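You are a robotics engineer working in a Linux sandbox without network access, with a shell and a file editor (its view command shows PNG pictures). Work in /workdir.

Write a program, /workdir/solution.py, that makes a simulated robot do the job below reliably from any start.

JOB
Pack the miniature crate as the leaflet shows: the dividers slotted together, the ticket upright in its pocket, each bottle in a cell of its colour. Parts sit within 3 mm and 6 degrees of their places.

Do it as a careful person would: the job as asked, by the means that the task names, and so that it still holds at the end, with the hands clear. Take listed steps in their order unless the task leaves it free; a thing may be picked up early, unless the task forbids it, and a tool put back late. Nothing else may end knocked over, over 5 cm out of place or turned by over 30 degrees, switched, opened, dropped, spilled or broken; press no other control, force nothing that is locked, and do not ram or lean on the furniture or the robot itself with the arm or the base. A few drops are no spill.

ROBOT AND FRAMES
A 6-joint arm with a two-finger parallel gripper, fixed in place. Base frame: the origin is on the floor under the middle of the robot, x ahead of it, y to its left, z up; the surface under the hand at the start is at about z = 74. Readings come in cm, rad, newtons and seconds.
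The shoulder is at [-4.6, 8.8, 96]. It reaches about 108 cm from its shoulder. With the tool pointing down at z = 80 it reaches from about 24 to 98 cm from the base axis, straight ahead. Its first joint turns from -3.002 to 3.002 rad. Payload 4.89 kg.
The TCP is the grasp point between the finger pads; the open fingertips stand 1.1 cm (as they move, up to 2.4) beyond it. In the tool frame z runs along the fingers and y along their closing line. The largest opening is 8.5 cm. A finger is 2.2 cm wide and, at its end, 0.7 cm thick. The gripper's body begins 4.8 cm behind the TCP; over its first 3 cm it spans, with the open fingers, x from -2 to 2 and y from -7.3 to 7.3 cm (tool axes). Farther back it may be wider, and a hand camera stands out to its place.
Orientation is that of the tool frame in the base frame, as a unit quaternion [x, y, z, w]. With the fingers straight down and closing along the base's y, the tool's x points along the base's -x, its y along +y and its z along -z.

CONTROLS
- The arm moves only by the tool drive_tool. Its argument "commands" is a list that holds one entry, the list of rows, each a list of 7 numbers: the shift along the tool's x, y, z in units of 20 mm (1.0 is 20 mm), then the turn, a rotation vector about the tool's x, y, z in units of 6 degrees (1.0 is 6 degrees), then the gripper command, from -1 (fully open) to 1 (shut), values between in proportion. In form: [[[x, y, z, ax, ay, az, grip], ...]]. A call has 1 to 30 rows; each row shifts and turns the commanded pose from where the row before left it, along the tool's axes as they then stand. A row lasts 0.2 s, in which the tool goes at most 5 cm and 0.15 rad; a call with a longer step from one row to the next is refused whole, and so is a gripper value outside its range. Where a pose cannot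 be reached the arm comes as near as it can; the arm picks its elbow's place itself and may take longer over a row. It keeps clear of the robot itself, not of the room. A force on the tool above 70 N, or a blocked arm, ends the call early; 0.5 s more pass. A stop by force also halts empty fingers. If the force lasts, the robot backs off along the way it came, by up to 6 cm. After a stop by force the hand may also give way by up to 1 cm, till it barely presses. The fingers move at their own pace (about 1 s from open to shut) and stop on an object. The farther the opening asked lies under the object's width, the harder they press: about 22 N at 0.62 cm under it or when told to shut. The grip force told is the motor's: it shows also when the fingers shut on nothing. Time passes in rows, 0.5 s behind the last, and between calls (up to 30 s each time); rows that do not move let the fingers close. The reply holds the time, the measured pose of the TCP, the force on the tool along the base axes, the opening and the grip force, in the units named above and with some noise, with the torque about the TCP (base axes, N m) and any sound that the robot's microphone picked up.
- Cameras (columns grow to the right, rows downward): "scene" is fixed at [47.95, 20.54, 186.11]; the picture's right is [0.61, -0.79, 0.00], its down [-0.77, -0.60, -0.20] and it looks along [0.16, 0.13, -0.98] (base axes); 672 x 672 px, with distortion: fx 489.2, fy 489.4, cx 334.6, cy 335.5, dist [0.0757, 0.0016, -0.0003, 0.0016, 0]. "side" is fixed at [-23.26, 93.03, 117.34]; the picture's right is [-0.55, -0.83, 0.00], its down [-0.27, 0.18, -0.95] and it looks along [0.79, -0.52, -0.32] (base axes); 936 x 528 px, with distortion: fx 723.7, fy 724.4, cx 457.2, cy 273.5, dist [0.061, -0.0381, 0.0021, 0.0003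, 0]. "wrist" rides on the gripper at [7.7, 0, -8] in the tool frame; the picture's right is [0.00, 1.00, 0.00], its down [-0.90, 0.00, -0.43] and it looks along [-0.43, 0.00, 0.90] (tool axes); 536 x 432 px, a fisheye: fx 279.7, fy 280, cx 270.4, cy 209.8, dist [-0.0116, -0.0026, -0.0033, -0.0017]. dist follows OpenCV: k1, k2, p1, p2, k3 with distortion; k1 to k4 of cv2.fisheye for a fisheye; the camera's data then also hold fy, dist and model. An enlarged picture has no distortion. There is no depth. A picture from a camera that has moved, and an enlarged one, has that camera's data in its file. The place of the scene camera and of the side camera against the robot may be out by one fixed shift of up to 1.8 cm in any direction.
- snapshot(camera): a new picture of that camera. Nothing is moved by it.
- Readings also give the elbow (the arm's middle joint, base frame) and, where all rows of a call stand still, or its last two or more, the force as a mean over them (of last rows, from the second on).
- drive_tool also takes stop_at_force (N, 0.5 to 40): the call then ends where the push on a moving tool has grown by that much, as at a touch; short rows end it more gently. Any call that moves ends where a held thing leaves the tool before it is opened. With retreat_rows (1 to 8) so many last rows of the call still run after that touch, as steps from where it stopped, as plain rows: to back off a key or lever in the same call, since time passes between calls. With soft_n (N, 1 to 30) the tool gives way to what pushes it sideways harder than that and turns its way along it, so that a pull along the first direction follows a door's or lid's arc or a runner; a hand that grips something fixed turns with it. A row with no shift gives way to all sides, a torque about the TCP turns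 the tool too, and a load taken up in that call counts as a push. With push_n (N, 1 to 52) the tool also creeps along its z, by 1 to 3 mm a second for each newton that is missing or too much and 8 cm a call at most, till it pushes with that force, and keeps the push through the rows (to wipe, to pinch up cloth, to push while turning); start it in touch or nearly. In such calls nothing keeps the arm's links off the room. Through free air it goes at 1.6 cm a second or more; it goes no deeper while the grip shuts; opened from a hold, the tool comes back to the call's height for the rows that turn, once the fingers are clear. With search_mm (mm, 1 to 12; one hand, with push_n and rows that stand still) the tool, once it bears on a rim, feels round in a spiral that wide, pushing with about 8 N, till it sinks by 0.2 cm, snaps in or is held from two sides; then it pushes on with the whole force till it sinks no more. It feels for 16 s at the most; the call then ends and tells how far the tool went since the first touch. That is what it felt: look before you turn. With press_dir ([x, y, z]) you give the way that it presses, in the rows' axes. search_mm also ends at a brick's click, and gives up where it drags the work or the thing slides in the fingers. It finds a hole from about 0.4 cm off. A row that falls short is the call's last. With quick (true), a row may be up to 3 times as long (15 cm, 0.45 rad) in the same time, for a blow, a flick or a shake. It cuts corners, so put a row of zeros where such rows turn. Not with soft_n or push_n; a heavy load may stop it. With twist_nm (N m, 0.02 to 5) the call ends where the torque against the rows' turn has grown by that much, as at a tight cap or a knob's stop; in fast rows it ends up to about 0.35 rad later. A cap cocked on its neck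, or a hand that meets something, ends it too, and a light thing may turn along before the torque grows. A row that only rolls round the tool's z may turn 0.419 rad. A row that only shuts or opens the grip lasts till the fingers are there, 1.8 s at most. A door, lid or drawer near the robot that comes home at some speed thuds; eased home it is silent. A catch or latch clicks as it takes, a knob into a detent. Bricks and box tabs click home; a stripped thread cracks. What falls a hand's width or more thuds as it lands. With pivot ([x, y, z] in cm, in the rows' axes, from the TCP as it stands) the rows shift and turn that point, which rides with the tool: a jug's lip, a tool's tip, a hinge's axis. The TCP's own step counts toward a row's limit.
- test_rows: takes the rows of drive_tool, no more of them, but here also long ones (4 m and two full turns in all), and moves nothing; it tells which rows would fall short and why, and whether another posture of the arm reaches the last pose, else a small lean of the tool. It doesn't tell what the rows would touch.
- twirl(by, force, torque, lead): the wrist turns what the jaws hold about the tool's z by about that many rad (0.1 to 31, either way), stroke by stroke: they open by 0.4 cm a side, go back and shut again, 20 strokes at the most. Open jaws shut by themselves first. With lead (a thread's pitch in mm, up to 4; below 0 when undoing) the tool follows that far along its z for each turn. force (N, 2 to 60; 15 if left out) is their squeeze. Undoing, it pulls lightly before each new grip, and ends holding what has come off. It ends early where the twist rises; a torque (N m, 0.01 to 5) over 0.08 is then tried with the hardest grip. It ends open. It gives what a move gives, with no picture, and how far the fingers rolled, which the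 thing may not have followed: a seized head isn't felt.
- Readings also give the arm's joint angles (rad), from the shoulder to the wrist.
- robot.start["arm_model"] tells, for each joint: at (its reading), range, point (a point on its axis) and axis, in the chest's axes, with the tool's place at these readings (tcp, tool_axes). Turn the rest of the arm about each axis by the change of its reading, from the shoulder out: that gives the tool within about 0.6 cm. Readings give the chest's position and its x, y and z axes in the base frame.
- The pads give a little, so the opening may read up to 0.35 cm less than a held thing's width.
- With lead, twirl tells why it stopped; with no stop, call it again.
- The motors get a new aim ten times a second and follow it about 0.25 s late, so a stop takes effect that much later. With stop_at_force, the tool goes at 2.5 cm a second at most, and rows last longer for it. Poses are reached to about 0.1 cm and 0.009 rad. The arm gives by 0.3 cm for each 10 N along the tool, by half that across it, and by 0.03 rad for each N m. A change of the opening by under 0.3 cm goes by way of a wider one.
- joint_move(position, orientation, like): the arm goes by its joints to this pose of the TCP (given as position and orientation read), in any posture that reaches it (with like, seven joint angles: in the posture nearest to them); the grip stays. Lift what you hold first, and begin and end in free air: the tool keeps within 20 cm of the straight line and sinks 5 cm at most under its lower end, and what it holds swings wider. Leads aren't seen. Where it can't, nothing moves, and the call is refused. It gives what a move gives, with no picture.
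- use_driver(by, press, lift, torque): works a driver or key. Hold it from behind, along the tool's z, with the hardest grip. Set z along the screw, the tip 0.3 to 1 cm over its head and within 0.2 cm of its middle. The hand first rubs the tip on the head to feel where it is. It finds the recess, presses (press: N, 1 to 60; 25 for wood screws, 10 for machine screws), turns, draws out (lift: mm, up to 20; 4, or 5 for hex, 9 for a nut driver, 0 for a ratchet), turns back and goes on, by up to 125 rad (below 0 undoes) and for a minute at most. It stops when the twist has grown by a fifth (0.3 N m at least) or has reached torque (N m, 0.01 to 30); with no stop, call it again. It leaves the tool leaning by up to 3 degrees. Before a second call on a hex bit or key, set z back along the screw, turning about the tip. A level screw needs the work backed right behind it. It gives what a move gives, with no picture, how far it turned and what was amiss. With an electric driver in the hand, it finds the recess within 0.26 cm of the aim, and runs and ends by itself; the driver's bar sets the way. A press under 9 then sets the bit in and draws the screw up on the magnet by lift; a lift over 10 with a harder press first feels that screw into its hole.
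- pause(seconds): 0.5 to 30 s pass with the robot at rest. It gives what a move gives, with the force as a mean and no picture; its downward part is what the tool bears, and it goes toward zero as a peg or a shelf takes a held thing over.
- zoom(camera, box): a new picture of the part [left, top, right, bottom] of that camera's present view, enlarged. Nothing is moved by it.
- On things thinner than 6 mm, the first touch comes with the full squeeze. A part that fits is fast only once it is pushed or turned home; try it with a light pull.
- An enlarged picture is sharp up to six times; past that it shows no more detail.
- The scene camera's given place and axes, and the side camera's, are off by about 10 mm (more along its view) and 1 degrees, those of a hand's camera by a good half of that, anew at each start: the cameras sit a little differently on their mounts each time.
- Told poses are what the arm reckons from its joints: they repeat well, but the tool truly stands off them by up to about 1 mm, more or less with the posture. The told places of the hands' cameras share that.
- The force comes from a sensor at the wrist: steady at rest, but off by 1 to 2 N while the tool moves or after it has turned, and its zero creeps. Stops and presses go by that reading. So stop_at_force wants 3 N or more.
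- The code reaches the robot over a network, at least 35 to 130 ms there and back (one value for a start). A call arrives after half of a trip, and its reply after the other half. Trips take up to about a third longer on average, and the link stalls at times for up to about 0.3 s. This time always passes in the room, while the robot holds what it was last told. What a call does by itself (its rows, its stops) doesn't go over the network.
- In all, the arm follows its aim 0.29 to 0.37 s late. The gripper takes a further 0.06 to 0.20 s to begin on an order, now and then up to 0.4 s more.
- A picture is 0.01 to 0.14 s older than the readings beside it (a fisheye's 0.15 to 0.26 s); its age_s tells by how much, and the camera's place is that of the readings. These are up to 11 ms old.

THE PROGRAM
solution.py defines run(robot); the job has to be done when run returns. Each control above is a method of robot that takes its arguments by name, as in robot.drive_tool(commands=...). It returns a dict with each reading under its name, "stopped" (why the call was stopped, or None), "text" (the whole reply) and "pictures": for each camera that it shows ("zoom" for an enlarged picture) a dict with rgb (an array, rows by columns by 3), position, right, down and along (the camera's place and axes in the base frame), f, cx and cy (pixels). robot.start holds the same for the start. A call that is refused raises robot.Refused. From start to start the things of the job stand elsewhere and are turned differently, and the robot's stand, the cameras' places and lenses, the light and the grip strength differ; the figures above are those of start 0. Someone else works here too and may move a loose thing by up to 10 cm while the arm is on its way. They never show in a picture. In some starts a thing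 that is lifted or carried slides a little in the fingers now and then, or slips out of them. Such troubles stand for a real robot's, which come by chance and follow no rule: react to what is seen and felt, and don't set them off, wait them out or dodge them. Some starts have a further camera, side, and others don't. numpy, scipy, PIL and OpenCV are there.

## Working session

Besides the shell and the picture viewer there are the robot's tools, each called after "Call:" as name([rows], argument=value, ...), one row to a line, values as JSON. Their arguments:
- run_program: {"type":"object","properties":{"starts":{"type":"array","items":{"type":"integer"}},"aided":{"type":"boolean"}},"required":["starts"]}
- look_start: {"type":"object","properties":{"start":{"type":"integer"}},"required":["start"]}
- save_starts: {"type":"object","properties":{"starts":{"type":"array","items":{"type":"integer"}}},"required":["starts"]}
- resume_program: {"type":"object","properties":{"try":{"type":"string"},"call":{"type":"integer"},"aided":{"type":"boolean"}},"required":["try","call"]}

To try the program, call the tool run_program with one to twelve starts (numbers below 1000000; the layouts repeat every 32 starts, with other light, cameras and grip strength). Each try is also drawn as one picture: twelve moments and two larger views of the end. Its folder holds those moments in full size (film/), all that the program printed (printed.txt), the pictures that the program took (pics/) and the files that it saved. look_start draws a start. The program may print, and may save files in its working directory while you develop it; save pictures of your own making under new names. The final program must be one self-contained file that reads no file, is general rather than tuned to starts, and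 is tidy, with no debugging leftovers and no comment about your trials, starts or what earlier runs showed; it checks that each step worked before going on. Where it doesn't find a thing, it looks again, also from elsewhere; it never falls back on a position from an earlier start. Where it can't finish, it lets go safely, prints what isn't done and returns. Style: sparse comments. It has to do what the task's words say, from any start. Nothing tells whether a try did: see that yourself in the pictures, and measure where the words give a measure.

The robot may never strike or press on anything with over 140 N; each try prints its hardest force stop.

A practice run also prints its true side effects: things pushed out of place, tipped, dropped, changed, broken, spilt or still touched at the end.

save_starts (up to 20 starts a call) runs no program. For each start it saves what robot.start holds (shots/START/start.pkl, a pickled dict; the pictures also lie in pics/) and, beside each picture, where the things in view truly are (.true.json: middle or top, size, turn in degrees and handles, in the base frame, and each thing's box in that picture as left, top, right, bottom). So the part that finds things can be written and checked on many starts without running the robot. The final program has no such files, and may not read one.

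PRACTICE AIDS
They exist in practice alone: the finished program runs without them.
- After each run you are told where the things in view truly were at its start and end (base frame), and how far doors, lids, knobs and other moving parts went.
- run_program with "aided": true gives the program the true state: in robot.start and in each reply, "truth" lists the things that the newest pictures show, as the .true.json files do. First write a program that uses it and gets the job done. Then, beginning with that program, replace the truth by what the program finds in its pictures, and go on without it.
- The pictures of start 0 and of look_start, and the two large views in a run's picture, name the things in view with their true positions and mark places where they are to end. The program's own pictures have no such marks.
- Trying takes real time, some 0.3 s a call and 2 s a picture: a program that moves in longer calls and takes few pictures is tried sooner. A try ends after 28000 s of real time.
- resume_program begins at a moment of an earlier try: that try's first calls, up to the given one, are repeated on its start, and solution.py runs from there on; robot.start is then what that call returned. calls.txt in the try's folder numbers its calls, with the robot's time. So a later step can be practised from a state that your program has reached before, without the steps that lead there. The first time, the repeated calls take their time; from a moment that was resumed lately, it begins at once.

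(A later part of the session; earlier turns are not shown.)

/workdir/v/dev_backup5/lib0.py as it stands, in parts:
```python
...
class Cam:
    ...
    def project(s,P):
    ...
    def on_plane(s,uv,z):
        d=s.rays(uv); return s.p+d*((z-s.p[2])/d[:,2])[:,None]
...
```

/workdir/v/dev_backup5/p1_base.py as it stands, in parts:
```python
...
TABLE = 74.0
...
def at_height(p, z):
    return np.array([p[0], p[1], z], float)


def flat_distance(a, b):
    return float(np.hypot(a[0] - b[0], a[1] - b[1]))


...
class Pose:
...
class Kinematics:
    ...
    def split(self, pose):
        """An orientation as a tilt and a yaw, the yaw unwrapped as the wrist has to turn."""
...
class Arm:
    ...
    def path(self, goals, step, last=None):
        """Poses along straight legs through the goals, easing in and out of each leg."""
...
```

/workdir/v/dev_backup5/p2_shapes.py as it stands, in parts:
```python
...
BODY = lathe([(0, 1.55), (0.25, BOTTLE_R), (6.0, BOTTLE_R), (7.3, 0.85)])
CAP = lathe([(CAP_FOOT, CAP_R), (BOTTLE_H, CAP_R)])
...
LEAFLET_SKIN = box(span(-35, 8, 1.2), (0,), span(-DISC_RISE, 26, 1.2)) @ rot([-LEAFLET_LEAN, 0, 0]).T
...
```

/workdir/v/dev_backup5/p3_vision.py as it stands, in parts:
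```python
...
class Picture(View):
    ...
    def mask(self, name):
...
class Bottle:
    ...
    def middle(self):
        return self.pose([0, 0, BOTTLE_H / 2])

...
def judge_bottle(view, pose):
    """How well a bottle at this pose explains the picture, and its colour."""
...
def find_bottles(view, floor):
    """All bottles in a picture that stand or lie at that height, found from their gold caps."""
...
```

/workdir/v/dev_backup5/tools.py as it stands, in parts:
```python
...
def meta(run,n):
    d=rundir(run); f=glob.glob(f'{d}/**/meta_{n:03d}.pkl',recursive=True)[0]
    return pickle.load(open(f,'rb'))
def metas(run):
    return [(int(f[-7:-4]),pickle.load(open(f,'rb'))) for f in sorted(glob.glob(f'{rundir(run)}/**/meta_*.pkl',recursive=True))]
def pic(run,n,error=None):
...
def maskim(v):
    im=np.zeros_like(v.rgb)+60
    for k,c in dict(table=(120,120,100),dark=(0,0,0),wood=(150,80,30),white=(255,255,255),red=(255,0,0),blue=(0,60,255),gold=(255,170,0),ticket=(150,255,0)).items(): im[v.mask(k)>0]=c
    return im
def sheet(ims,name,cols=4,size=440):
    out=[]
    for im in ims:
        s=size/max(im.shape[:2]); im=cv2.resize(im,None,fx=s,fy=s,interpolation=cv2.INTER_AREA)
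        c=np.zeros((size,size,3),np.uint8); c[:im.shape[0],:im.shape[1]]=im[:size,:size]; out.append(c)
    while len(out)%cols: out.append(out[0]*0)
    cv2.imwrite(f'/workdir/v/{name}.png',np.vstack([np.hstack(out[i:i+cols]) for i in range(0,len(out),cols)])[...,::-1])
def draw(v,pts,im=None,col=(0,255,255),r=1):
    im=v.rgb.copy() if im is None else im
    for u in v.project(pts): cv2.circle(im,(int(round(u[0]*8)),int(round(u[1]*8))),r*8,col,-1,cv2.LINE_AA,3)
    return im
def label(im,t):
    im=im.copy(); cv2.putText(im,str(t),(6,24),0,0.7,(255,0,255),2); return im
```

View /workdir/runs/024_start37/film.png

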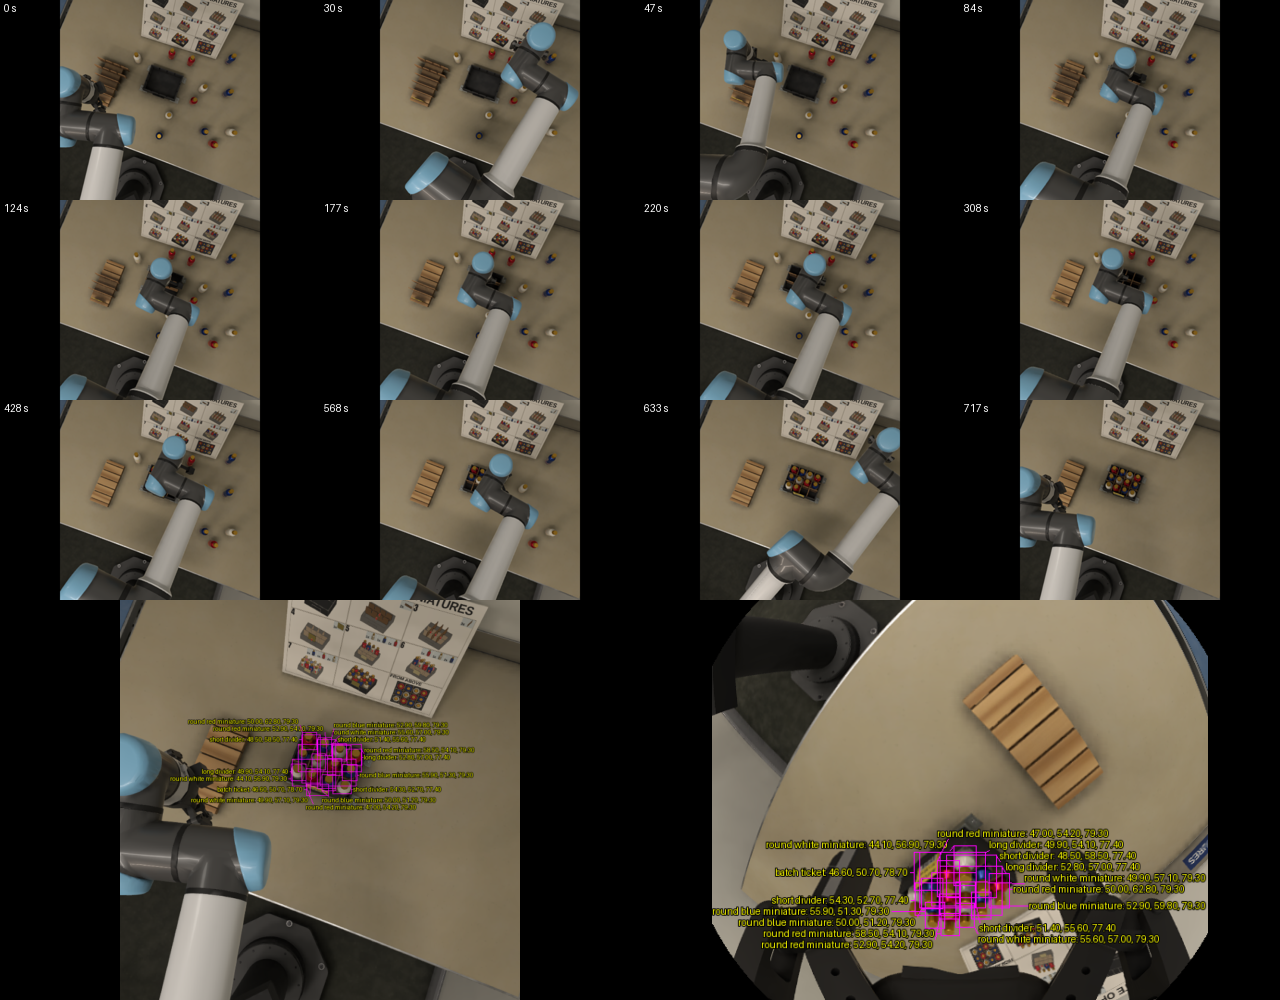

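Call:
run_program(starts=[40,41,42,43,44,45,46,47], aided=true)

```text
start 40: the program ran to its end; ended at 673 s after 410 calls; force stops 0; side effects: none; picture: runs/025_start40/film.png
truly, at the start (base frame, cm): long divider middle [28.5, 83.2, 77.6], turned -21.0 degrees; long divider middle [30.0, 86.9, 77.6], turned -21.0 degrees; short divider middle [24.2, 72.0, 77.6], turned -21.0 degrees; short divider middle [25.6, 75.7, 77.6], turned -21.0 degrees; short divider middle [27.1, 79.5, 77.6], turned -21.0 degrees; batch ticket middle [22.8, 68.4, 77.9], turned -21.0 degrees; round red miniature middle [68.2, 24.6, 78.9], turned 72.0 degrees; round blue miniature middle [73.5, 38.4, 78.9], turned 109.0 degrees; round white miniature middle [55.2, 40.3, 78.9], turned 0.0 degrees; round red miniature middle [43.2, 69.7, 78.9], turned -134.0 degrees; round blue miniature middle [42.7, 32.8, 78.9], turned -23.0 degrees; round white miniature middle [74.8, 50.8, 78.9], turned -9.0 degrees; round red miniature middle [61.3, 36.5, 78.9], turned -148.0 degrees; round blue miniature middle [46.4, 62.8, 78.9], turned 140.0 degrees; round white miniature middle [52.0, 48.4, 78.9], turned -18.0 degrees; round red miniature middle [67.2, 41.4, 78.9], turned -22.0 degrees
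truly, at the end (base frame, cm): long divider middle [35.7, 54.1, 77.4], turned -45.0 degrees; long divider middle [38.6, 57.0, 77.4], turned -45.0 degrees; short divider middle [34.3, 58.5, 77.4], turned 46.0 degrees; short divider middle [40.1, 52.7, 77.4], turned 45.0 degrees; short divider middle [37.2, 55.5, 77.4], turned -135.0 degrees; batch ticket middle [32.2, 50.5, 78.7], turned -45.0 degrees; round red miniature middle [32.9, 54.1, 79.3], turned 102.0 degrees; round blue miniature middle [35.8, 51.2, 79.3], turned 94.0 degrees; round white miniature middle [35.7, 57.0, 79.3], turned 15.0 degrees; round red miniature middle [44.3, 54.1, 79.3], turned -149.0 degrees; round blue miniature middle [41.5, 51.2, 79.3], turned -9.0 degrees; round white miniature middle [30.0, 57.0, 79.3], turned 66.0 degrees; round red miniature middle [35.8, 62.9, 79.3], turned -115.0 degrees; round blue miniature middle [38.6, 59.9, 79.3], turned 140.0 degrees; round white miniature middle [41.5, 57.1, 79.3], turned -3.0 degrees; round red miniature middle [38.6, 54.3, 79.3], turned 9.0 degrees
Trying again: it slipped out of the fingers.
The crate is packed.

start 41: the program ran to its end; ended at 655 s after 394 calls; force stops 0; side effects: none; picture: runs/025_start41/film.png
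truly, at the start (base frame, cm): long divider middle [27.1, 69.6, 77.6], turned -25.0 degrees; long divider middle [28.8, 73.3, 77.6], turned -25.0 degrees; short divider middle [21.9, 58.8, 77.6], turned -25.0 degrees; short divider middle [23.6, 62.4, 77.6], turned -25.0 degrees; short divider middle [25.4, 66.0, 77.6], turned -25.0 degrees; batch ticket middle [20.3, 55.2, 77.9], turned -25.0 degrees; round red miniature middle [84.7, 26.5, 78.9], turned 122.0 degrees; round blue miniature middle [63.5, 62.6, 78.9], turned 91.0 degrees; round white miniature middle [58.8, 57.6, 78.9], turned 100.0 degrees; round red miniature middle [36.6, 46.4, 78.9], turned 61.0 degrees; round blue miniature middle [68.8, 38.6, 78.9], turned 144.0 degrees; round white miniature middle [61.7, 18.1, 78.9], turned 109.0 degrees; round red miniature middle [45.0, 30.2, 78.9], turned 79.0 degrees; round blue miniature middle [73.0, 33.4, 78.9], turned 164.0 degrees; round white miniature middle [55.1, 63.9, 78.9], turned 113.0 degrees; round red miniature middle [75.0, 45.4, 78.9], turned 147.0 degrees
truly, at the end (base frame, cm): long divider middle [46.4, 50.5, 77.4], turned -45.0 degrees; long divider middle [49.3, 53.4, 77.4], turned -45.0 degrees; short divider middle [45.0, 54.9, 77.4], turned 45.0 degrees; short divider middle [50.8, 49.1, 77.4], turned -135.0 degrees; short divider middle [47.8, 52.0, 77.4], turned -135.0 degrees; batch ticket middle [43.1, 47.1, 78.7], turned -45.0 degrees; round red miniature middle [49.4, 50.5, 79.3], turned 152.0 degrees; round blue miniature middle [49.4, 56.2, 79.3], turned 91.0 degrees; round white miniature middle [52.3, 53.4, 79.3], turned 100.0 degrees; round red miniature middle [43.6, 50.5, 79.3], turned 46.0 degrees; round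 blue miniature middle [43.5, 56.4, 79.3], turned -141.0 degrees; round white miniature middle [40.6, 53.5, 79.3], turned 139.0 degrees; round red miniature middle [46.4, 59.2, 79.3], turned 115.0 degrees; round blue miniature middle [52.2, 47.7, 79.3], turned 179.0 degrees; round white miniature middle [46.4, 53.4, 79.3], turned 68.0 degrees; round red miniature middle [55.1, 50.5, 79.3], turned 162.0 degrees
The crate is packed.

start 42: the program ran to its end; ended at 662 s after 384 calls; force stops 0; side effects: none; picture: runs/025_start42/film.png
truly, at the start (base frame, cm): long divider middle [38.9, 79.6, 77.6], turned -40.0 degrees; long divider middle [41.5, 82.6, 77.6], turned -40.0 degrees; short divider middle [31.2, 70.4, 77.6], turned -40.0 degrees; short divider middle [33.8, 73.5, 77.6], turned -40.0 degrees; short divider middle [36.4, 76.5, 77.6], turned -40.0 degrees; batch ticket middle [28.6, 67.5, 77.9], turned -40.0 degrees; round red miniature middle [87.9, 30.2, 78.9], turned 49.0 degrees; round blue miniature middle [84.4, 39.8, 78.9], turned 54.0 degrees; round white miniature middle [68.5, 44.3, 78.9], turned 26.0 degrees; round red miniature middle [42.7, 47.5, 78.9], turned 73.0 degrees; round blue miniature middle [71.7, 49.4, 78.9], turned 142.0 degrees; round white miniature middle [78.7, 42.6, 78.9], turned 7.0 degrees; round red miniature middle [70.0, 35.2, 78.9], turned 115.0 degrees; round blue miniature middle [80.4, 21.5, 78.9], turned -12.0 degrees; round white miniature middle [71.0, 59.4, 78.9], turned -176.0 degrees; round red miniature middle [62.2, 66.0, 78.9], turned 88.0 degrees
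truly, at the end (base frame, cm): long divider middle [49.9, 54.0, 77.4], turned -45.0 degrees; long divider middle [52.8, 56.8, 77.4], turned -45.0 degrees; short divider middle [48.4, 58.3, 77.4], turned -135.0 degrees; short divider middle [54.3, 52.5, 77.4], turned -135.0 degrees; short divider middle [51.3, 55.4, 77.4], turned -135.0 degrees; batch ticket middle [46.4, 50.6, 78.7], turned -46.0 degrees; round red miniature middle [47.0, 53.9, 79.3], turned 49.0 degrees; round blue miniature middle [55.7, 51.1, 79.3], turned 69.0 degrees; round white miniature middle [52.8, 48.1, 79.3], turned -4.0 degrees; round red miniature middle [49.9, 62.7, 79.3], turned 73.0 degrees; round blue miniature middle [47.1, 59.7, 79.3], turned 112.0 degrees; round white miniature middle [44.0, 56.8, 79.3], turned 7.0 degrees; round red miniature middle [52.7, 53.9, 79.3], turned 144.0 degrees; round blue miniature middle [49.9, 50.9, 79.3], turned 18.0 degrees; round white miniature middle [49.9, 56.9, 79.3], turned -146.0 degrees; round red miniature middle [58.6, 53.9, 79.3], turned 88.0 degrees
The crate is packed.

start 43: the program ran to its end; ended at 666 s after 390 calls; force stops 0; side effects: none; picture: runs/025_start43/film.png
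truly, at the start (base frame, cm): long divider middle [25.5, 75.7, 77.6], turned -35.0 degrees; long divider middle [27.8, 78.9, 77.6], turned -35.0 degrees; short divider middle [18.6, 65.8, 77.6], turned -35.0 degrees; short divider middle [20.9, 69.1, 77.6], turned -35.0 degrees; short divider middle [23.2, 72.4, 77.6], turned -35.0 degrees; batch ticket middle [16.4, 62.7, 77.9], turned -35.0 degrees; round red miniature middle [62.2, 19.5, 78.9], turned -17.0 degrees; round blue miniature middle [71.4, 22.1, 78.9], turned 15.0 degrees; round white miniature middle [94.3, 52.5, 78.9], turned 84.0 degrees; round red miniature middle [51.1, 73.3, 78.9], turned -116.0 degrees; round blue miniature middle [55.4, 38.4, 78.9], turned 8.0 degrees; round white miniature middle [80.8, 35.3, 78.9], turned 104.0 degrees; round red miniature middle [56.6, 68.6, 78.9], turned 122.0 degrees; round blue miniature middle [69.1, 35.1, 78.9], turned 153.0 degrees; round white miniature middle [70.8, 54.4, 78.9], turned 68.0 degrees; round red miniature middle [37.9, 38.8, 78.9], turned -108.0 degrees
truly, at the end (base frame, cm): long divider middle [46.4, 57.6, 77.4], turned -45.0 degrees; long divider middle [49.3, 60.5, 77.4], turned -45.0 degrees; short divider middle [45.0, 61.9, 77.4], turned -135.0 degrees; short divider middle [50.8, 56.1, 77.4], turned -135.0 degrees; short divider middle [47.8, 59.1, 77.4], turned -135.0 degrees; batch ticket middle [43.0, 54.1, 78.7], turned -44.0 degrees; round red miniature middle [43.4, 57.6, 79.3], turned -15.0 degrees; round blue miniature middle [46.4, 54.7, 79.3], turned 60.0 degrees; round white miniature middle [49.3, 51.9, 79.3], turned 129.0 degrees; round red miniature middle [55.0, 57.6, 79.3], turned -116.0 degrees;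 round blue miniature middle [49.2, 63.4, 79.3], turned 24.0 degrees; round white miniature middle [40.6, 60.4, 79.3], turned 118.0 degrees; round red miniature middle [46.4, 66.3, 79.3], turned 122.0 degrees; round blue miniature middle [43.5, 63.4, 79.3], turned 138.0 degrees; round white miniature middle [46.3, 60.6, 79.3], turned 101.0 degrees; round red miniature middle [49.2, 57.6, 79.3], turned -48.0 degrees
Trying again: it slipped out of the fingers.
The crate is packed.

start 44: the program ran to its end; ended at 1123 s after 532 calls; force stops 0; side effects: none; picture: runs/025_start44/film.png
truly, at the start (base frame, cm): long divider middle [35.9, 83.2, 77.6], turned -19.0 degrees; long divider middle [37.2, 86.9, 77.6], turned -19.0 degrees; short divider middle [32.0, 71.8, 77.6], turned -19.0 degrees; short divider middle [33.3, 75.6, 77.6], turned -19.0 degrees; short divider middle [34.6, 79.4, 77.6], turned -19.0 degrees; batch ticket middle [30.7, 68.1, 77.9], turned -19.0 degrees; round red miniature middle [59.3, 71.1, 78.9], turned -128.0 degrees; round blue miniature middle [83.0, 51.2, 78.9], turned 67.0 degrees; round white miniature middle [84.8, 28.7, 78.9], turned 8.0 degrees; round red miniature middle [53.6, 35.0, 78.9], turned 155.0 degrees; round blue miniature middle [34.1, 54.0, 78.9], turned 19.0 degrees; round white miniature middle [65.3, 49.6, 78.9], turned -38.0 degrees; round red miniature middle [77.8, 32.2, 78.9], turned 109.0 degrees; round blue miniature middle [72.9, 37.0, 78.9], turned 177.0 degrees; round white miniature middle [51.5, 72.5, 78.9], turned -151.0 degrees; round red miniature middle [87.1, 43.2, 78.9], turned 117.0 degrees
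truly, at the end (base frame, cm): long divider middle [46.2, 57.6, 77.4], turned -45.0 degrees; long divider middle [49.1, 60.5, 77.4], turned 135.0 degrees; short divider middle [44.8, 62.0, 77.4], turned 45.0 degrees; short divider middle [50.5, 56.1, 77.4], turned 45.0 degrees; short divider middle [47.7, 59.0, 77.4], turned 45.0 degrees; batch ticket middle [42.8, 54.2, 78.7], turned -46.0 degrees; round red miniature middle [46.2, 66.3, 79.3], turned -128.0 degrees; round blue miniature middle [46.2, 54.8, 79.3], turned 82.0 degrees; round white miniature middle [49.2, 51.7, 79.3], turned -7.0 degrees; round red miniature middle [55.0, 57.6, 79.3], turned 170.0 degrees; round blue miniature middle [49.3, 63.4, 79.3], turned 19.0 degrees; round white miniature middle [46.3, 60.6, 79.3], turned -38.0 degrees; round red miniature middle [49.2, 57.6, 79.3], turned 140.0 degrees; round blue miniature middle [52.1, 54.7, 79.3], turned -153.0 degrees; round white miniature middle [52.1, 60.5, 79.3], turned -151.0 degrees; round red miniature middle [43.3, 57.6, 79.3], turned 158.0 degrees
Trying again: it slipped out of the fingers.
Trying again: the fingers missed the fallen long divider.
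Trying again: it slipped out of the fingers.
Trying again: the white bottle is not where it was.
Trying again: the white bottle is not where it was.
Trying again: the red bottle is not where it was.
Trying again: the white bottle is not where it was.
The crate is packed.

start 45: the program ran to its end; ended at 662 s after 370 calls; force stops 0; side effects: none; picture: runs/025_start45/film.png
truly, at the start (base frame, cm): long divider middle [43.1, 76.8, 77.6], turned -55.0 degrees; long divider middle [46.4, 79.1, 77.6], turned -55.0 degrees; short divider middle [33.2, 70.0, 77.6], turned -55.0 degrees; short divider middle [36.5, 72.3, 77.6], turned -55.0 degrees; short divider middle [39.8, 74.5, 77.6], turned -55.0 degrees; batch ticket middle [30.0, 67.8, 77.9], turned -55.0 degrees; round red miniature middle [63.6, 26.4, 78.9], turned -47.0 degrees; round blue miniature middle [63.8, 61.4, 78.9], turned -23.0 degrees; round white miniature middle [63.9, 39.4, 78.9], turned -12.0 degrees; round red miniature middle [33.3, 38.3, 78.9], turned -21.0 degrees; round blue miniature middle [54.5, 65.0, 78.9], turned 135.0 degrees; round white miniature middle [92.0, 25.7, 78.9], turned -165.0 degrees; round red miniature middle [40.2, 41.3, 78.9], turned 164.0 degrees; round blue miniature middle [73.7, 10.7, 78.9], turned -135.0 degrees; round white miniature middle [74.6, 42.1, 78.9], turned 9.0 degrees; round red miniature middle [43.8, 24.9, 78.9], turned 159.0 degrees
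truly, at the end (base frame, cm): long divider middle [46.2, 50.6, 77.4], turned -45.0 degrees; long divider middle [49.1, 53.4, 77.4], turned -45.0 degrees; short divider middle [44.7, 54.9, 77.4], turned -135.0 degrees; short divider middle [50.5, 49.1, 77.4], turned -135.0 degrees; short divider middle [47.6, 52.0, 77.4], turned -135.0 degrees; batch ticket middle [42.8, 47.1, 78.7], turned -46.0 degrees; round red miniature middle [43.4, 50.6, 79.3], turned -32.0 degrees; round blue miniature middle [43.4, 56.3, 79.3], turned 37.0 degrees; round white miniature middle [46.2, 53.4, 79.3], turned -12.0 degrees; round red miniature middle [54.9, 50.7, 79.3], turned -21.0 degrees; round blue miniature middle [49.1, 56.3, 79.3], turned 135.0 degrees; round white miniature middle [49.3, 44.7, 79.3], turned -105.0 degrees; round red miniature middle [46.3, 59.3, 79.3], turned 179.0 degrees; round blue miniature middle [46.2, 47.7, 79.3], turned -135.0 degrees; round white miniature middle [40.5, 53.3, 79.3], turned 39.0 degrees; round red miniature middle [49.2, 50.6, 79.3], turned -171.0 degrees
The crate is packed.

start 46: the program ran to its end; ended at 648 s after 369 calls; force stops 0; side effects: none; picture: runs/025_start46/film.png
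truly, at the start (base frame, cm): long divider middle [32.1, 83.6, 77.6], turned -42.0 degrees; long divider middle [34.8, 86.6, 77.6], turned -42.0 degrees; short divider middle [24.1, 74.7, 77.6], turned -42.0 degrees; short divider middle [26.8, 77.7, 77.6], turned -42.0 degrees; short divider middle [29.5, 80.6, 77.6], turned -42.0 degrees; batch ticket middle [21.5, 71.8, 77.9], turned -42.0 degrees; round red miniature middle [73.4, 56.1, 78.9], turned 127.0 degrees; round blue miniature middle [61.6, 34.5, 78.9], turned -175.0 degrees; round white miniature middle [58.5, 54.8, 78.9], turned 119.0 degrees; round red miniature middle [41.9, 55.7, 78.9], turned 72.0 degrees; round blue miniature middle [30.4, 54.8, 78.9], turned -159.0 degrees; round white miniature middle [64.7, 51.2, 78.9], turned 74.0 degrees; round red miniature middle [78.8, 47.3, 78.9], turned -103.0 degrees; round blue miniature middle [75.9, 38.7, 78.9], turned 25.0 degrees; round white miniature middle [81.8, 58.9, 78.9], turned -87.0 degrees; round red miniature middle [64.8, 64.3, 78.9], turned -23.0 degrees
truly, at the end (base frame, cm): long divider middle [46.2, 64.8, 77.4], turned -45.0 degrees; long divider middle [49.1, 67.7, 77.4], turned -45.0 degrees; short divider middle [44.7, 69.1, 77.4], turned -135.0 degrees; short divider middle [50.6, 63.3, 77.4], turned -135.0 degrees; short divider middle [47.7, 66.2, 77.4], turned 45.0 degrees; batch ticket middle [42.9, 61.3, 78.7], turned -45.0 degrees; round red miniature middle [54.9, 64.8, 79.3], turned 142.0 degrees; round blue miniature middle [49.2, 70.5, 79.3], turned -145.0 degrees; round white miniature middle [52.1, 67.6, 79.3], turned 134.0 degrees; round red miniature middle [43.4, 64.7, 79.3], turned 57.0 degrees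; round blue miniature middle [46.1, 61.9, 79.3], turned 156.0 degrees; round white miniature middle [46.2, 67.7, 79.3], turned 74.0 degrees; round red miniature middle [49.2, 64.8, 79.3], turned -73.0 degrees; round blue miniature middle [43.5, 70.7, 79.3], turned 115.0 degrees; round white miniature middle [49.1, 58.9, 79.3], turned -102.0 degrees; round red miniature middle [46.3, 73.6, 79.3], turned -8.0 degrees
Trying again: the white bottle is not where it was.
The crate is packed.

start 47: the program ran to its end; ended at 669 s after 394 calls; force stops 0; side effects: none; picture: runs/025_start47/film.png
truly, at the start (base frame, cm): long divider middle [26.2, 80.7, 77.6], turned -52.0 degrees; long divider middle [29.3, 83.2, 77.6], turned -52.0 degrees; short divider middle [16.8, 73.3, 77.6], turned -52.0 degrees; short divider middle [19.9, 75.7, 77.6], turned -52.0 degrees; short divider middle [23.0, 78.2, 77.6], turned -52.0 degrees; batch ticket middle [13.7, 70.8, 77.9], turned -52.0 degrees; round red miniature middle [47.7, 68.9, 78.9], turned -163.0 degrees; round blue miniature middle [56.2, 64.4, 78.9], turned 105.0 degrees; round white miniature middle [64.1, 38.0, 78.9], turned 142.0 degrees; round red miniature middle [29.0, 46.4, 78.9], turned 62.0 degrees; round blue miniature middle [64.2, 48.3, 78.9], turned -72.0 degrees; round white miniature middle [75.9, 54.6, 78.9], turned -176.0 degrees; round red miniature middle [89.0, 41.0, 78.9], turned -152.0 degrees; round blue miniature middle [56.4, 40.4, 78.9], turned 131.0 degrees; round white miniature middle [53.8, 46.9, 78.9], turned 170.0 degrees; round red miniature middle [60.7, 24.2, 78.9], turned -99.0 degrees
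truly, at the end (base frame, cm): long divider middle [39.2, 57.7, 77.4], turned -45.0 degrees; long divider middle [42.1, 60.6, 77.4], turned -45.0 degrees; short divider middle [37.8, 62.0, 77.4], turned -135.0 degrees; short divider middle [43.6, 56.3, 77.4], turned -135.0 degrees; short divider middle [40.6, 59.1, 77.4], turned -135.0 degrees; batch ticket middle [35.7, 54.1, 78.7], turned -45.0 degrees; round red miniature middle [48.0, 57.5, 79.3], turned -163.0 degrees; round blue miniature middle [42.2, 63.4, 79.3], turned 105.0 degrees; round white miniature middle [33.5, 60.5, 79.3], turned 142.0 degrees; round red miniature middle [36.3, 57.6, 79.3], turned 47.0 degrees; round blue miniature middle [39.1, 54.8, 79.3], turned -57.0 degrees; round white miniature middle [42.1, 51.8, 79.3], turned 154.0 degrees; round red miniature middle [42.1, 57.6, 79.3], turned -122.0 degrees; round blue miniature middle [45.1, 54.7, 79.3], turned 146.0 degrees; round white miniature middle [45.1, 60.5, 79.3], turned -174.0 degrees; round red miniature middle [39.3, 66.3, 79.3], turned -54.0 degrees
Trying again: the red bottle is not where it was.
The crate is packed.
```

```bash
cd /workdir/dev; python3 ev.py 25 | grep -v -E 'slide .*(17\.[0-9]+|13\.[0-9]+|9\.[89][0-9]*)\]' | cut -c1-150
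```

```text
== /workdir/runs/025_start40
260  slide short divider [0.02, 0.03, 2.35] -> [0.09, 0.03, 2.69] tilt 1 t 190.4 212.6
363  gap -0.02 catches 2
384  slide batch ticket [1.47, 0.03, 3.56] -> [1.33, -0.02, 3.88] tilt 5 t 307.8 313.6
423  gap 0.48 catches 1
599  slide round white miniature [-11.15, 5.63, 5.08] -> [-11.15, 5.58, 16.85] tilt 0 t 550.4 552.5
600 MISHAP it slipped out of the fingers call 346 t 552.5
606 NOTE strays 0 0 t 555.8
681  slide round blue miniature [2.93, -2.78, 10.05] -> [2.95, -2.74, 5.25] tilt 0 t 655.2 658.0
  end t 672.6
== /workdir/runs/025_start41
66  slide long divider [-0.0, -0.01, 2.32] -> [-0.0, -0.02, 3.55] tilt 0 t 44.8 46.4
111  gap 1.17 catches 0
113  gap 1.17 catches 0
184  slide short divider [-0.01, -0.08, 2.4] -> [0.02, -0.04, 3.79] tilt 0 t 140.4 142.1
229  gap 1.38 catches 0
231  gap 1.38 catches 0
314  slide short divider [0.03, 0.1, 2.35] -> [0.02, 0.09, 4.35] tilt 0 t 248.6 250.3
359  gap 1.99 catches 0
361  gap 1.98 catches 0
644  slide batch ticket [-0.69, -2.56, 10.26] -> [-2.17, -3.11, 5.35] tilt 0 t 612.4 615.5
  end t 655.4
== /workdir/runs/025_start42
156  gap 0.01 catches 1
456  slide long divider [-1.47, 2.52, 15.0] -> [-1.46, 2.55, 11.69] tilt 0 t 408.0 411.5
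457  slide long divider [-1.46, 2.55, 11.69] -> [-1.46, 2.55, 7.04] tilt 0 t 411.5 414.4
  end t 661.5
== /workdir/runs/025_start43
251  slide short divider [-0.07, 0.0, 2.37] -> [-0.0, 0.09, 2.82] tilt 0 t 182.7 209.2
270  gap 0.48 catches 0
346  gap -0.06 catches 2
533  slide round red miniature [-0.04, 0.01, 5.18] -> [-0.07, -0.26, 16.64] tilt 0 t 487.7 489.7
534 MISHAP it slipped out of the fingers call 300 t 489.7
540 NOTE strays 0 0 t 494.3
  end t 666.0
== /workdir/runs/025_start44
63  slide long divider [0.18, 0.07, 2.39] -> [-0.15, 5.34, 14.03] tilt 0 t 46.4 50.5
64 MISHAP it slipped out of the fingers call 38 t 50.5
86 NOTE found long divider [-0.  13.1  1.5] slope -28.0 roll -0.0 t 76.0
89 NOTE shove on_face False [-15.7   5.4   0. ] t 76.0
92  slide long divider [-0.15, 5.34, 14.03] -> [1.18, 10.23, 3.09] tilt 118 t 50.5 87.1
93  slide long divider [1.18, 10.23, 3.09] -> [0.43, 10.13, 0.74] tilt 118 t 87.1 89.9
94  slide long divider [0.43, 10.13, 0.74] -> [6.7, 1.57, -2.98] tilt 0 t 89.9 95.1
95  slide long divider [6.7, 1.57, -2.98] -> [-2.51, 8.5, 3.04] tilt 90 t 95.1 100.4
96  slide long divider [-2.51, 8.5, 3.04] -> [7.73, -6.2, 0.96] tilt 0 t 100.4 102.4
116 NOTE found long divider [-14.7  16.5   0.1] slope -0.0 roll -0.0 t 125.0
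119 NOTE shove on_face True [-3.  -5.2  0. ] t 125.0
123  slide long divider [7.73, -6.2, 0.96] -> [-1.04, 0.47, 4.53] tilt 90 t 102.4 142.3
124  slide long divider [-1.04, 0.47, 4.53] -> [-0.32, 0.25, 2.95] tilt 90 t 142.3 145.3
125  slide long divider [-0.32, 0.25, 2.95] -> [0.55, 0.31, 3.31] tilt 90 t 145.3 149.5
125  force move [22.34 92.21 76.93] miss [ 0.14  0.39 -0.04] [ 0.003  0.013 -0.001] F [ 2.9  5.1 12.4  3.   0.  -2. ] w 0.0 30.2 t 
126  slide long divider [0.55, 0.31, 3.31] -> [-0.79, 0.76, 6.25] tilt 90 t 149.5 151.5
148 NOTE found long divider [-15.6  11.9   0.1] slope -0.0 roll -0.0 t 179.3
151 NOTE shove on_face True [-2.  -1.5  0. ] t 179.3
155  slide long divider [-0.79, 0.76, 6.25] -> [-0.53, 0.33, 4.78] tilt 90 t 151.5 195.8
156  slide long divider [-0.53, 0.33, 4.78] -> [-0.11, 0.24, 2.8] tilt 90 t 195.8 198.9
157  slide long divider [-0.11, 0.24, 2.8] -> [0.55, 0.48, 2.88] tilt 90 t 198.9 201.5
158  slide long divider [0.55, 0.48, 2.88] -> [-0.09, 0.76, 6.51] tilt 90 t 201.5 203.7
180 NOTE found long divider [-16.6  10.5   0.1] slope -0.0 roll -0.0 t 231.5
192 NOTE pinch; ledge [ 16.5 -18.5   5.5] [-0.  -5.7  5.5] t 231.5
200 MISHAP the fingers missed the fallen long divider call 101 t 249.5
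222 NOTE found long divider [-16.5  11.1   0.1] slope -0.0 roll -0.0 t 273.4
225 NOTE shove on_face True [-1.3 -2.1  0. ] t 273.4
229  slide long divider [3.02, 0.4, 3.2] -> [-0.36, 0.36, 4.77] tilt 90 t 247.3 289.5
230  slide long divider [-0.36, 0.36, 4.77] -> [-0.14, 0.23, 2.76] tilt 90 t 289.5 292.7
231  slide long divider [-0.14, 0.23, 2.76] -> [0.56, 0.15, 2.82] tilt 90 t 292.7 295.3
232  slide long divider [0.56, 0.15, 2.82] -> [0.11, 0.39, 6.41] tilt 90 t 295.3 297.4
254 NOTE found long divider [-16.8   9.4   0.1] slope -0.0 roll -0.0 t 325.1
266 NOTE pinch; ledge [ 16.5 -18.5   5.5] [-0.  -5.7  5.5] t 325.1
300 NOTE found long divider [ 16.3 -18.4   5.5] slope -1.0 roll -0.0 t 384.6
304 NOTE hook t 384.6
317 NOTE regrip 2.62 t 410.0
323  slide long divider [0.26, -0.02, 2.4] -> [-0.45, -0.68, 15.1] tilt 0 t 416.1 418.7
324 MISHAP it slipped out of the fingers call 162 t 418.7
345 NOTE found long divider [ 21.7 -34.5   3. ] slope 90.0 roll 0.0 t 442.3
854 MISHAP the white bottle is not where it was call 458 t 975.3
862 MISHAP the white bottle is not where it was call 462 t 980.1
888 MISHAP the red bottle is not where it was call 479 t 1012.0
940 MISHAP the white bottle is not where it was call 510 t 1078.8
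  end t 1123.1
== /workdir/runs/025_start45
333  gap -0.03 catches 1
444  slide round blue miniature [-4.15, 0.13, 9.65] -> [-4.16, 0.1, 5.13] tilt 0 t 405.7 408.8
  end t 661.8
== /workdir/runs/025_start46
550 MISHAP the white bottle is not where it was call 308 t 534.7
  end t 648.0
== /workdir/runs/025_start47
531 MISHAP the red bottle is not where it was call 303 t 491.0
  end t 669.3
```

```bash
cd /workdir/dev; cat > /tmp/ph.py <<'EOF'
import sys; sys.path.insert(0,'/workdir/dev')
from tools import *
ims=[]
for run in [(24,34),(25,44),(25,46),(25,47)]:
    ms=metas(run); prev=set()
    for n,m in ms:
        T=m['truth']; T=T.get('things') if isinstance(T,dict) else T
        if n==1: allb={}
        for t in T or []: pass
    # truth at first scene picture
    seen=[]
    first=[m for n,m in ms if m['tag']=='survey'][0]
    T=first['truth']; T=T.get('things') if isinstance(T,dict) else T
    tb=np.array([t['centre'] for t in T if 'mini' in t['name']])
    print(run,len(tb))
    for n,m in ms:
        for c,p in m['bottles']:
            mid=Pose(*p)([0,0,4.9])
            d=np.linalg.norm(tb[:,:2]-mid[:2],axis=1).min()
            if d>2 and not any(np.linalg.norm(mid-s)<2 for s in seen):
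                seen.append(mid); pm=ms[n-2][1]
                print('  phantom',c,mid.round(1),'upright',p[1][2,2]>0.9,'from pic',n-1,pm['tag'],pm['name'],'nearest',d.round(1))
                v=pic(run,n-1); im=draw(v,Pose(*p)(np.r_[CAP[::4],BODY[::4]]))
                u=v.project(mid).astype(int); a=np.clip(u-130,0,None); ims.append(label(im[a[1]:a[1]+260,a[0]:a[0]+260],f'{run[1]} {c}'))
sheet(ims,'ph',4,300)
EOF
python3 /tmp/ph.py
```

```text
(24, 34) 10
  phantom white [78.2 63.2 78.9] upright True from pic 22 survey scene nearest 13.1
  phantom blue [68.3 39.3 78.9] upright True from pic 22 survey scene nearest 11.4
  phantom red [39.3 73.5 79.3] upright True from pic 41 bottle hover wrist nearest 9.8Traceback (most recent call last):
  File "/tmp/ph.py", line 24, in <module>
    u=v.project(mid).astype(int); a=np.clip(u-130,0,None); ims.append(label(im[a[1]:a[1]+260,a[0]:a[0]+260],f'{run[1]} {c}'))
                                                                      ~~~~~^^^^^^^^^^^^^^^^^^^^^^^^^^^^^^^^^^^^^^^^^^^^^^^^^
  File "/workdir/dev/tools.py", line 40, in label
    im=im.copy(); cv2.putText(im,str(t),(6,24),0,0.7,(255,0,255),2); return im
                  ~~~~~~~~~~~^^^^^^^^^^^^^^^^^^^^^^^^^^^^^^^^^^^^^^
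cv2.error: OpenCV(4.12.0) :-1: error: (-5:Bad argument) in function 'putText'
> Overload resolution failed:
>  - Layout of the output array img is incompatible with cv::Mat
>  - Expected Ptr<cv::UMat> for argument 'img'
```

View /workdir/v/ph.png

```text
The path /workdir/v/ph.png does not exist. Please provide a valid path.
```

```bash
cd /workdir/dev; cat > phantoms.py <<'EOF'
import sys,re; sys.path.insert(0,'/workdir/dev')
from tools import *
ims=[]
for d in [d for r in sys.argv[1:] for d in sorted(glob.glob(f'/workdir/runs/{int(r):03d}_*'))]:
    run=(int(d[-20:].split('/')[-1][:3]),int(d.split('start')[-1]))
    L=open(d+'/log.txt').read().split('\n'); pics=[]
    for l in L:
        if l.startswith('  pic'): pics.append(int(l.split()[1]))
        m=re.match('MISHAP the (\w+) bottle is not where',l)
        if not m: continue
        ms=dict(metas(run)); n=pics[-2]; k=ms[n]
        c,p=min([b for b in k['bottles'] if b[0]==m[1]],key=lambda b: flat_distance(Pose(*b[1])([0,0,4.9]),k['tool'][0]))
        mid=Pose(*p)([0,0,4.9])
        first=min(i for i in ms if any(cc==c and flat_distance(Pose(*pp)([0,0,4.9]),mid)<1.5 for cc,pp in ms[i]['bottles']))
        print(run,c,mid.round(1),'upright',p[1][2,2]>0.9,'from pic',first-1,ms[first-1]['tag'],ms[first-1]['name'],'lost at',n)
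        for j in (first-1,n):
            v=pic(run,j); im=draw(v,Pose(*p)(np.r_[CAP[::6],BODY[::8]]))
            u=v.project(mid).astype(int); a=np.clip(u-110,0,np.array(im.shape[1::-1])-220); ims.append(label(im[a[1]:a[1]+220,a[0]:a[0]+220].copy(),f'{run[1]} {c} {j}'))
if ims: sheet(ims,'ph',6,220)
EOF
python3 phantoms.py 24 25
```

```text
(24, 34) blue [62.7 70.  75.8] upright False from pic 47 bottle hover wrist lost at 55
(25, 44) white [56.2 78.  75.8] upright False from pic 47 fallen wrist lost at 89
(25, 44) white [73.8 57.2 78.9] upright True from pic 21 survey scene lost at 91
(25, 44) red [89.9 41.3 75.8] upright False from pic 92 bottle hover wrist lost at 95
(25, 44) white [54.  86.8 75.8] upright False from pic 89 bottle hover wrist lost at 101
(25, 46) white [54.7 70.4 75.8] upright False from pic 45 survey scene lost at 48
(25, 47) red [35.5 67.3 75.8] upright False from pic 56 bottle hover wrist lost at 62/workdir/dev/phantoms.py:9: SyntaxWarning: invalid escape sequence '\w'
  m=re.match('MISHAP the (\w+) bottle is not where',l)
```

View /workdir/v/ph.png

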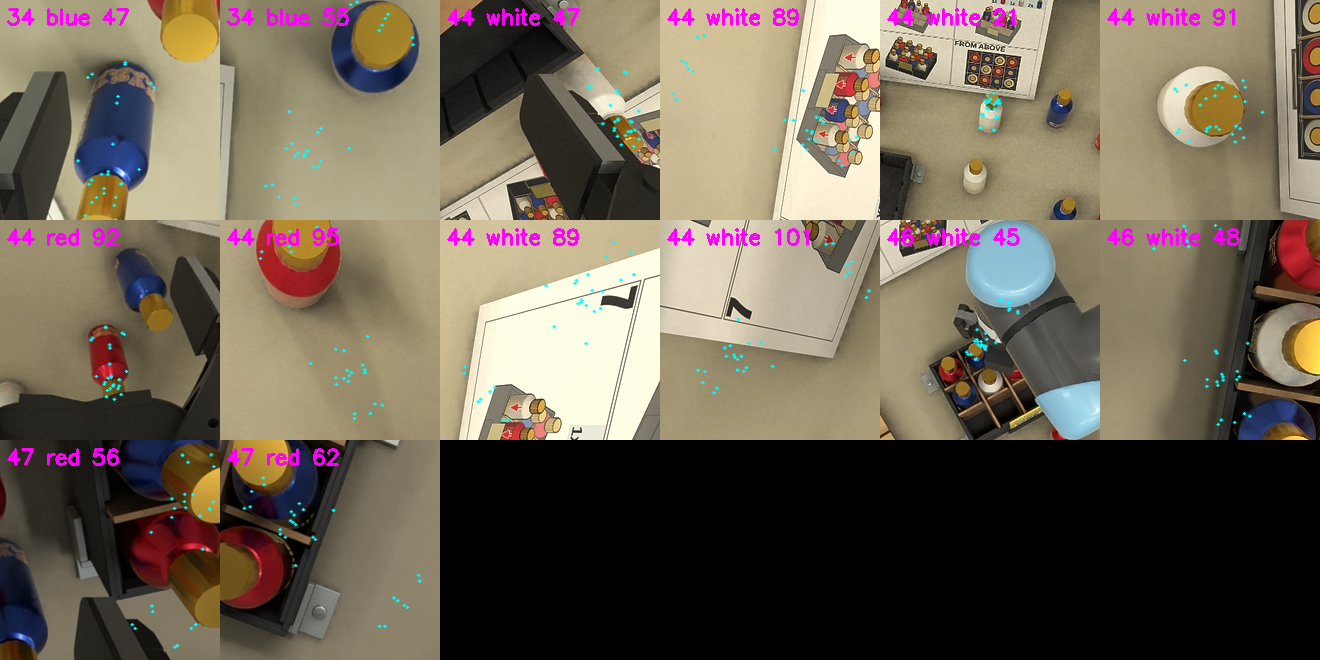

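```bash
cd /workdir/dev; cat > /tmp/t1.py <<'EOF'
import sys; sys.path.insert(0,'/workdir/dev')
from tools import *
v=pic((25,44),91); v2=pic((25,44),92)
print([(b.colour,b.middle.round(1),round(b.score,2),b.upright) for b in find_bottles(v,TABLE)])
L=Pose(*v.meta['leaflet']); print(cdist(L(LEAFLET_SKIN),[[73.8,57.2,78.9]]).min())
_,_,stats,centres=cv2.connectedComponentsWithStats(np.uint8(v.mask('gold')))
for a,c in zip(stats[1:,4],centres[1:]):
    if a>300:
        foot=at_height(v.on_plane(c,TABLE+8.7)[0],TABLE); e=cv2.contourArea(cv2.convexHull(np.float32(v.project(foot+CAP)))); print(a,c.round(),round(a/e,2),judge_bottle(v,Pose(foot)))
print(v.meta['table'])
sheet([v.rgb,maskim(v)],'t',2,520)
EOF
python3 /tmp/t1.py
```

```text
[('white', array([73.3, 57. , 78.9]), np.float32(1.0), np.True_)]
6.558047850133672
316 [516. 224.] 0.06 (0.0, 'red')
2349 [331. 343.] 0.86 (np.float32(1.0), 'white')
[164.12938  150.42746  117.064804]
```

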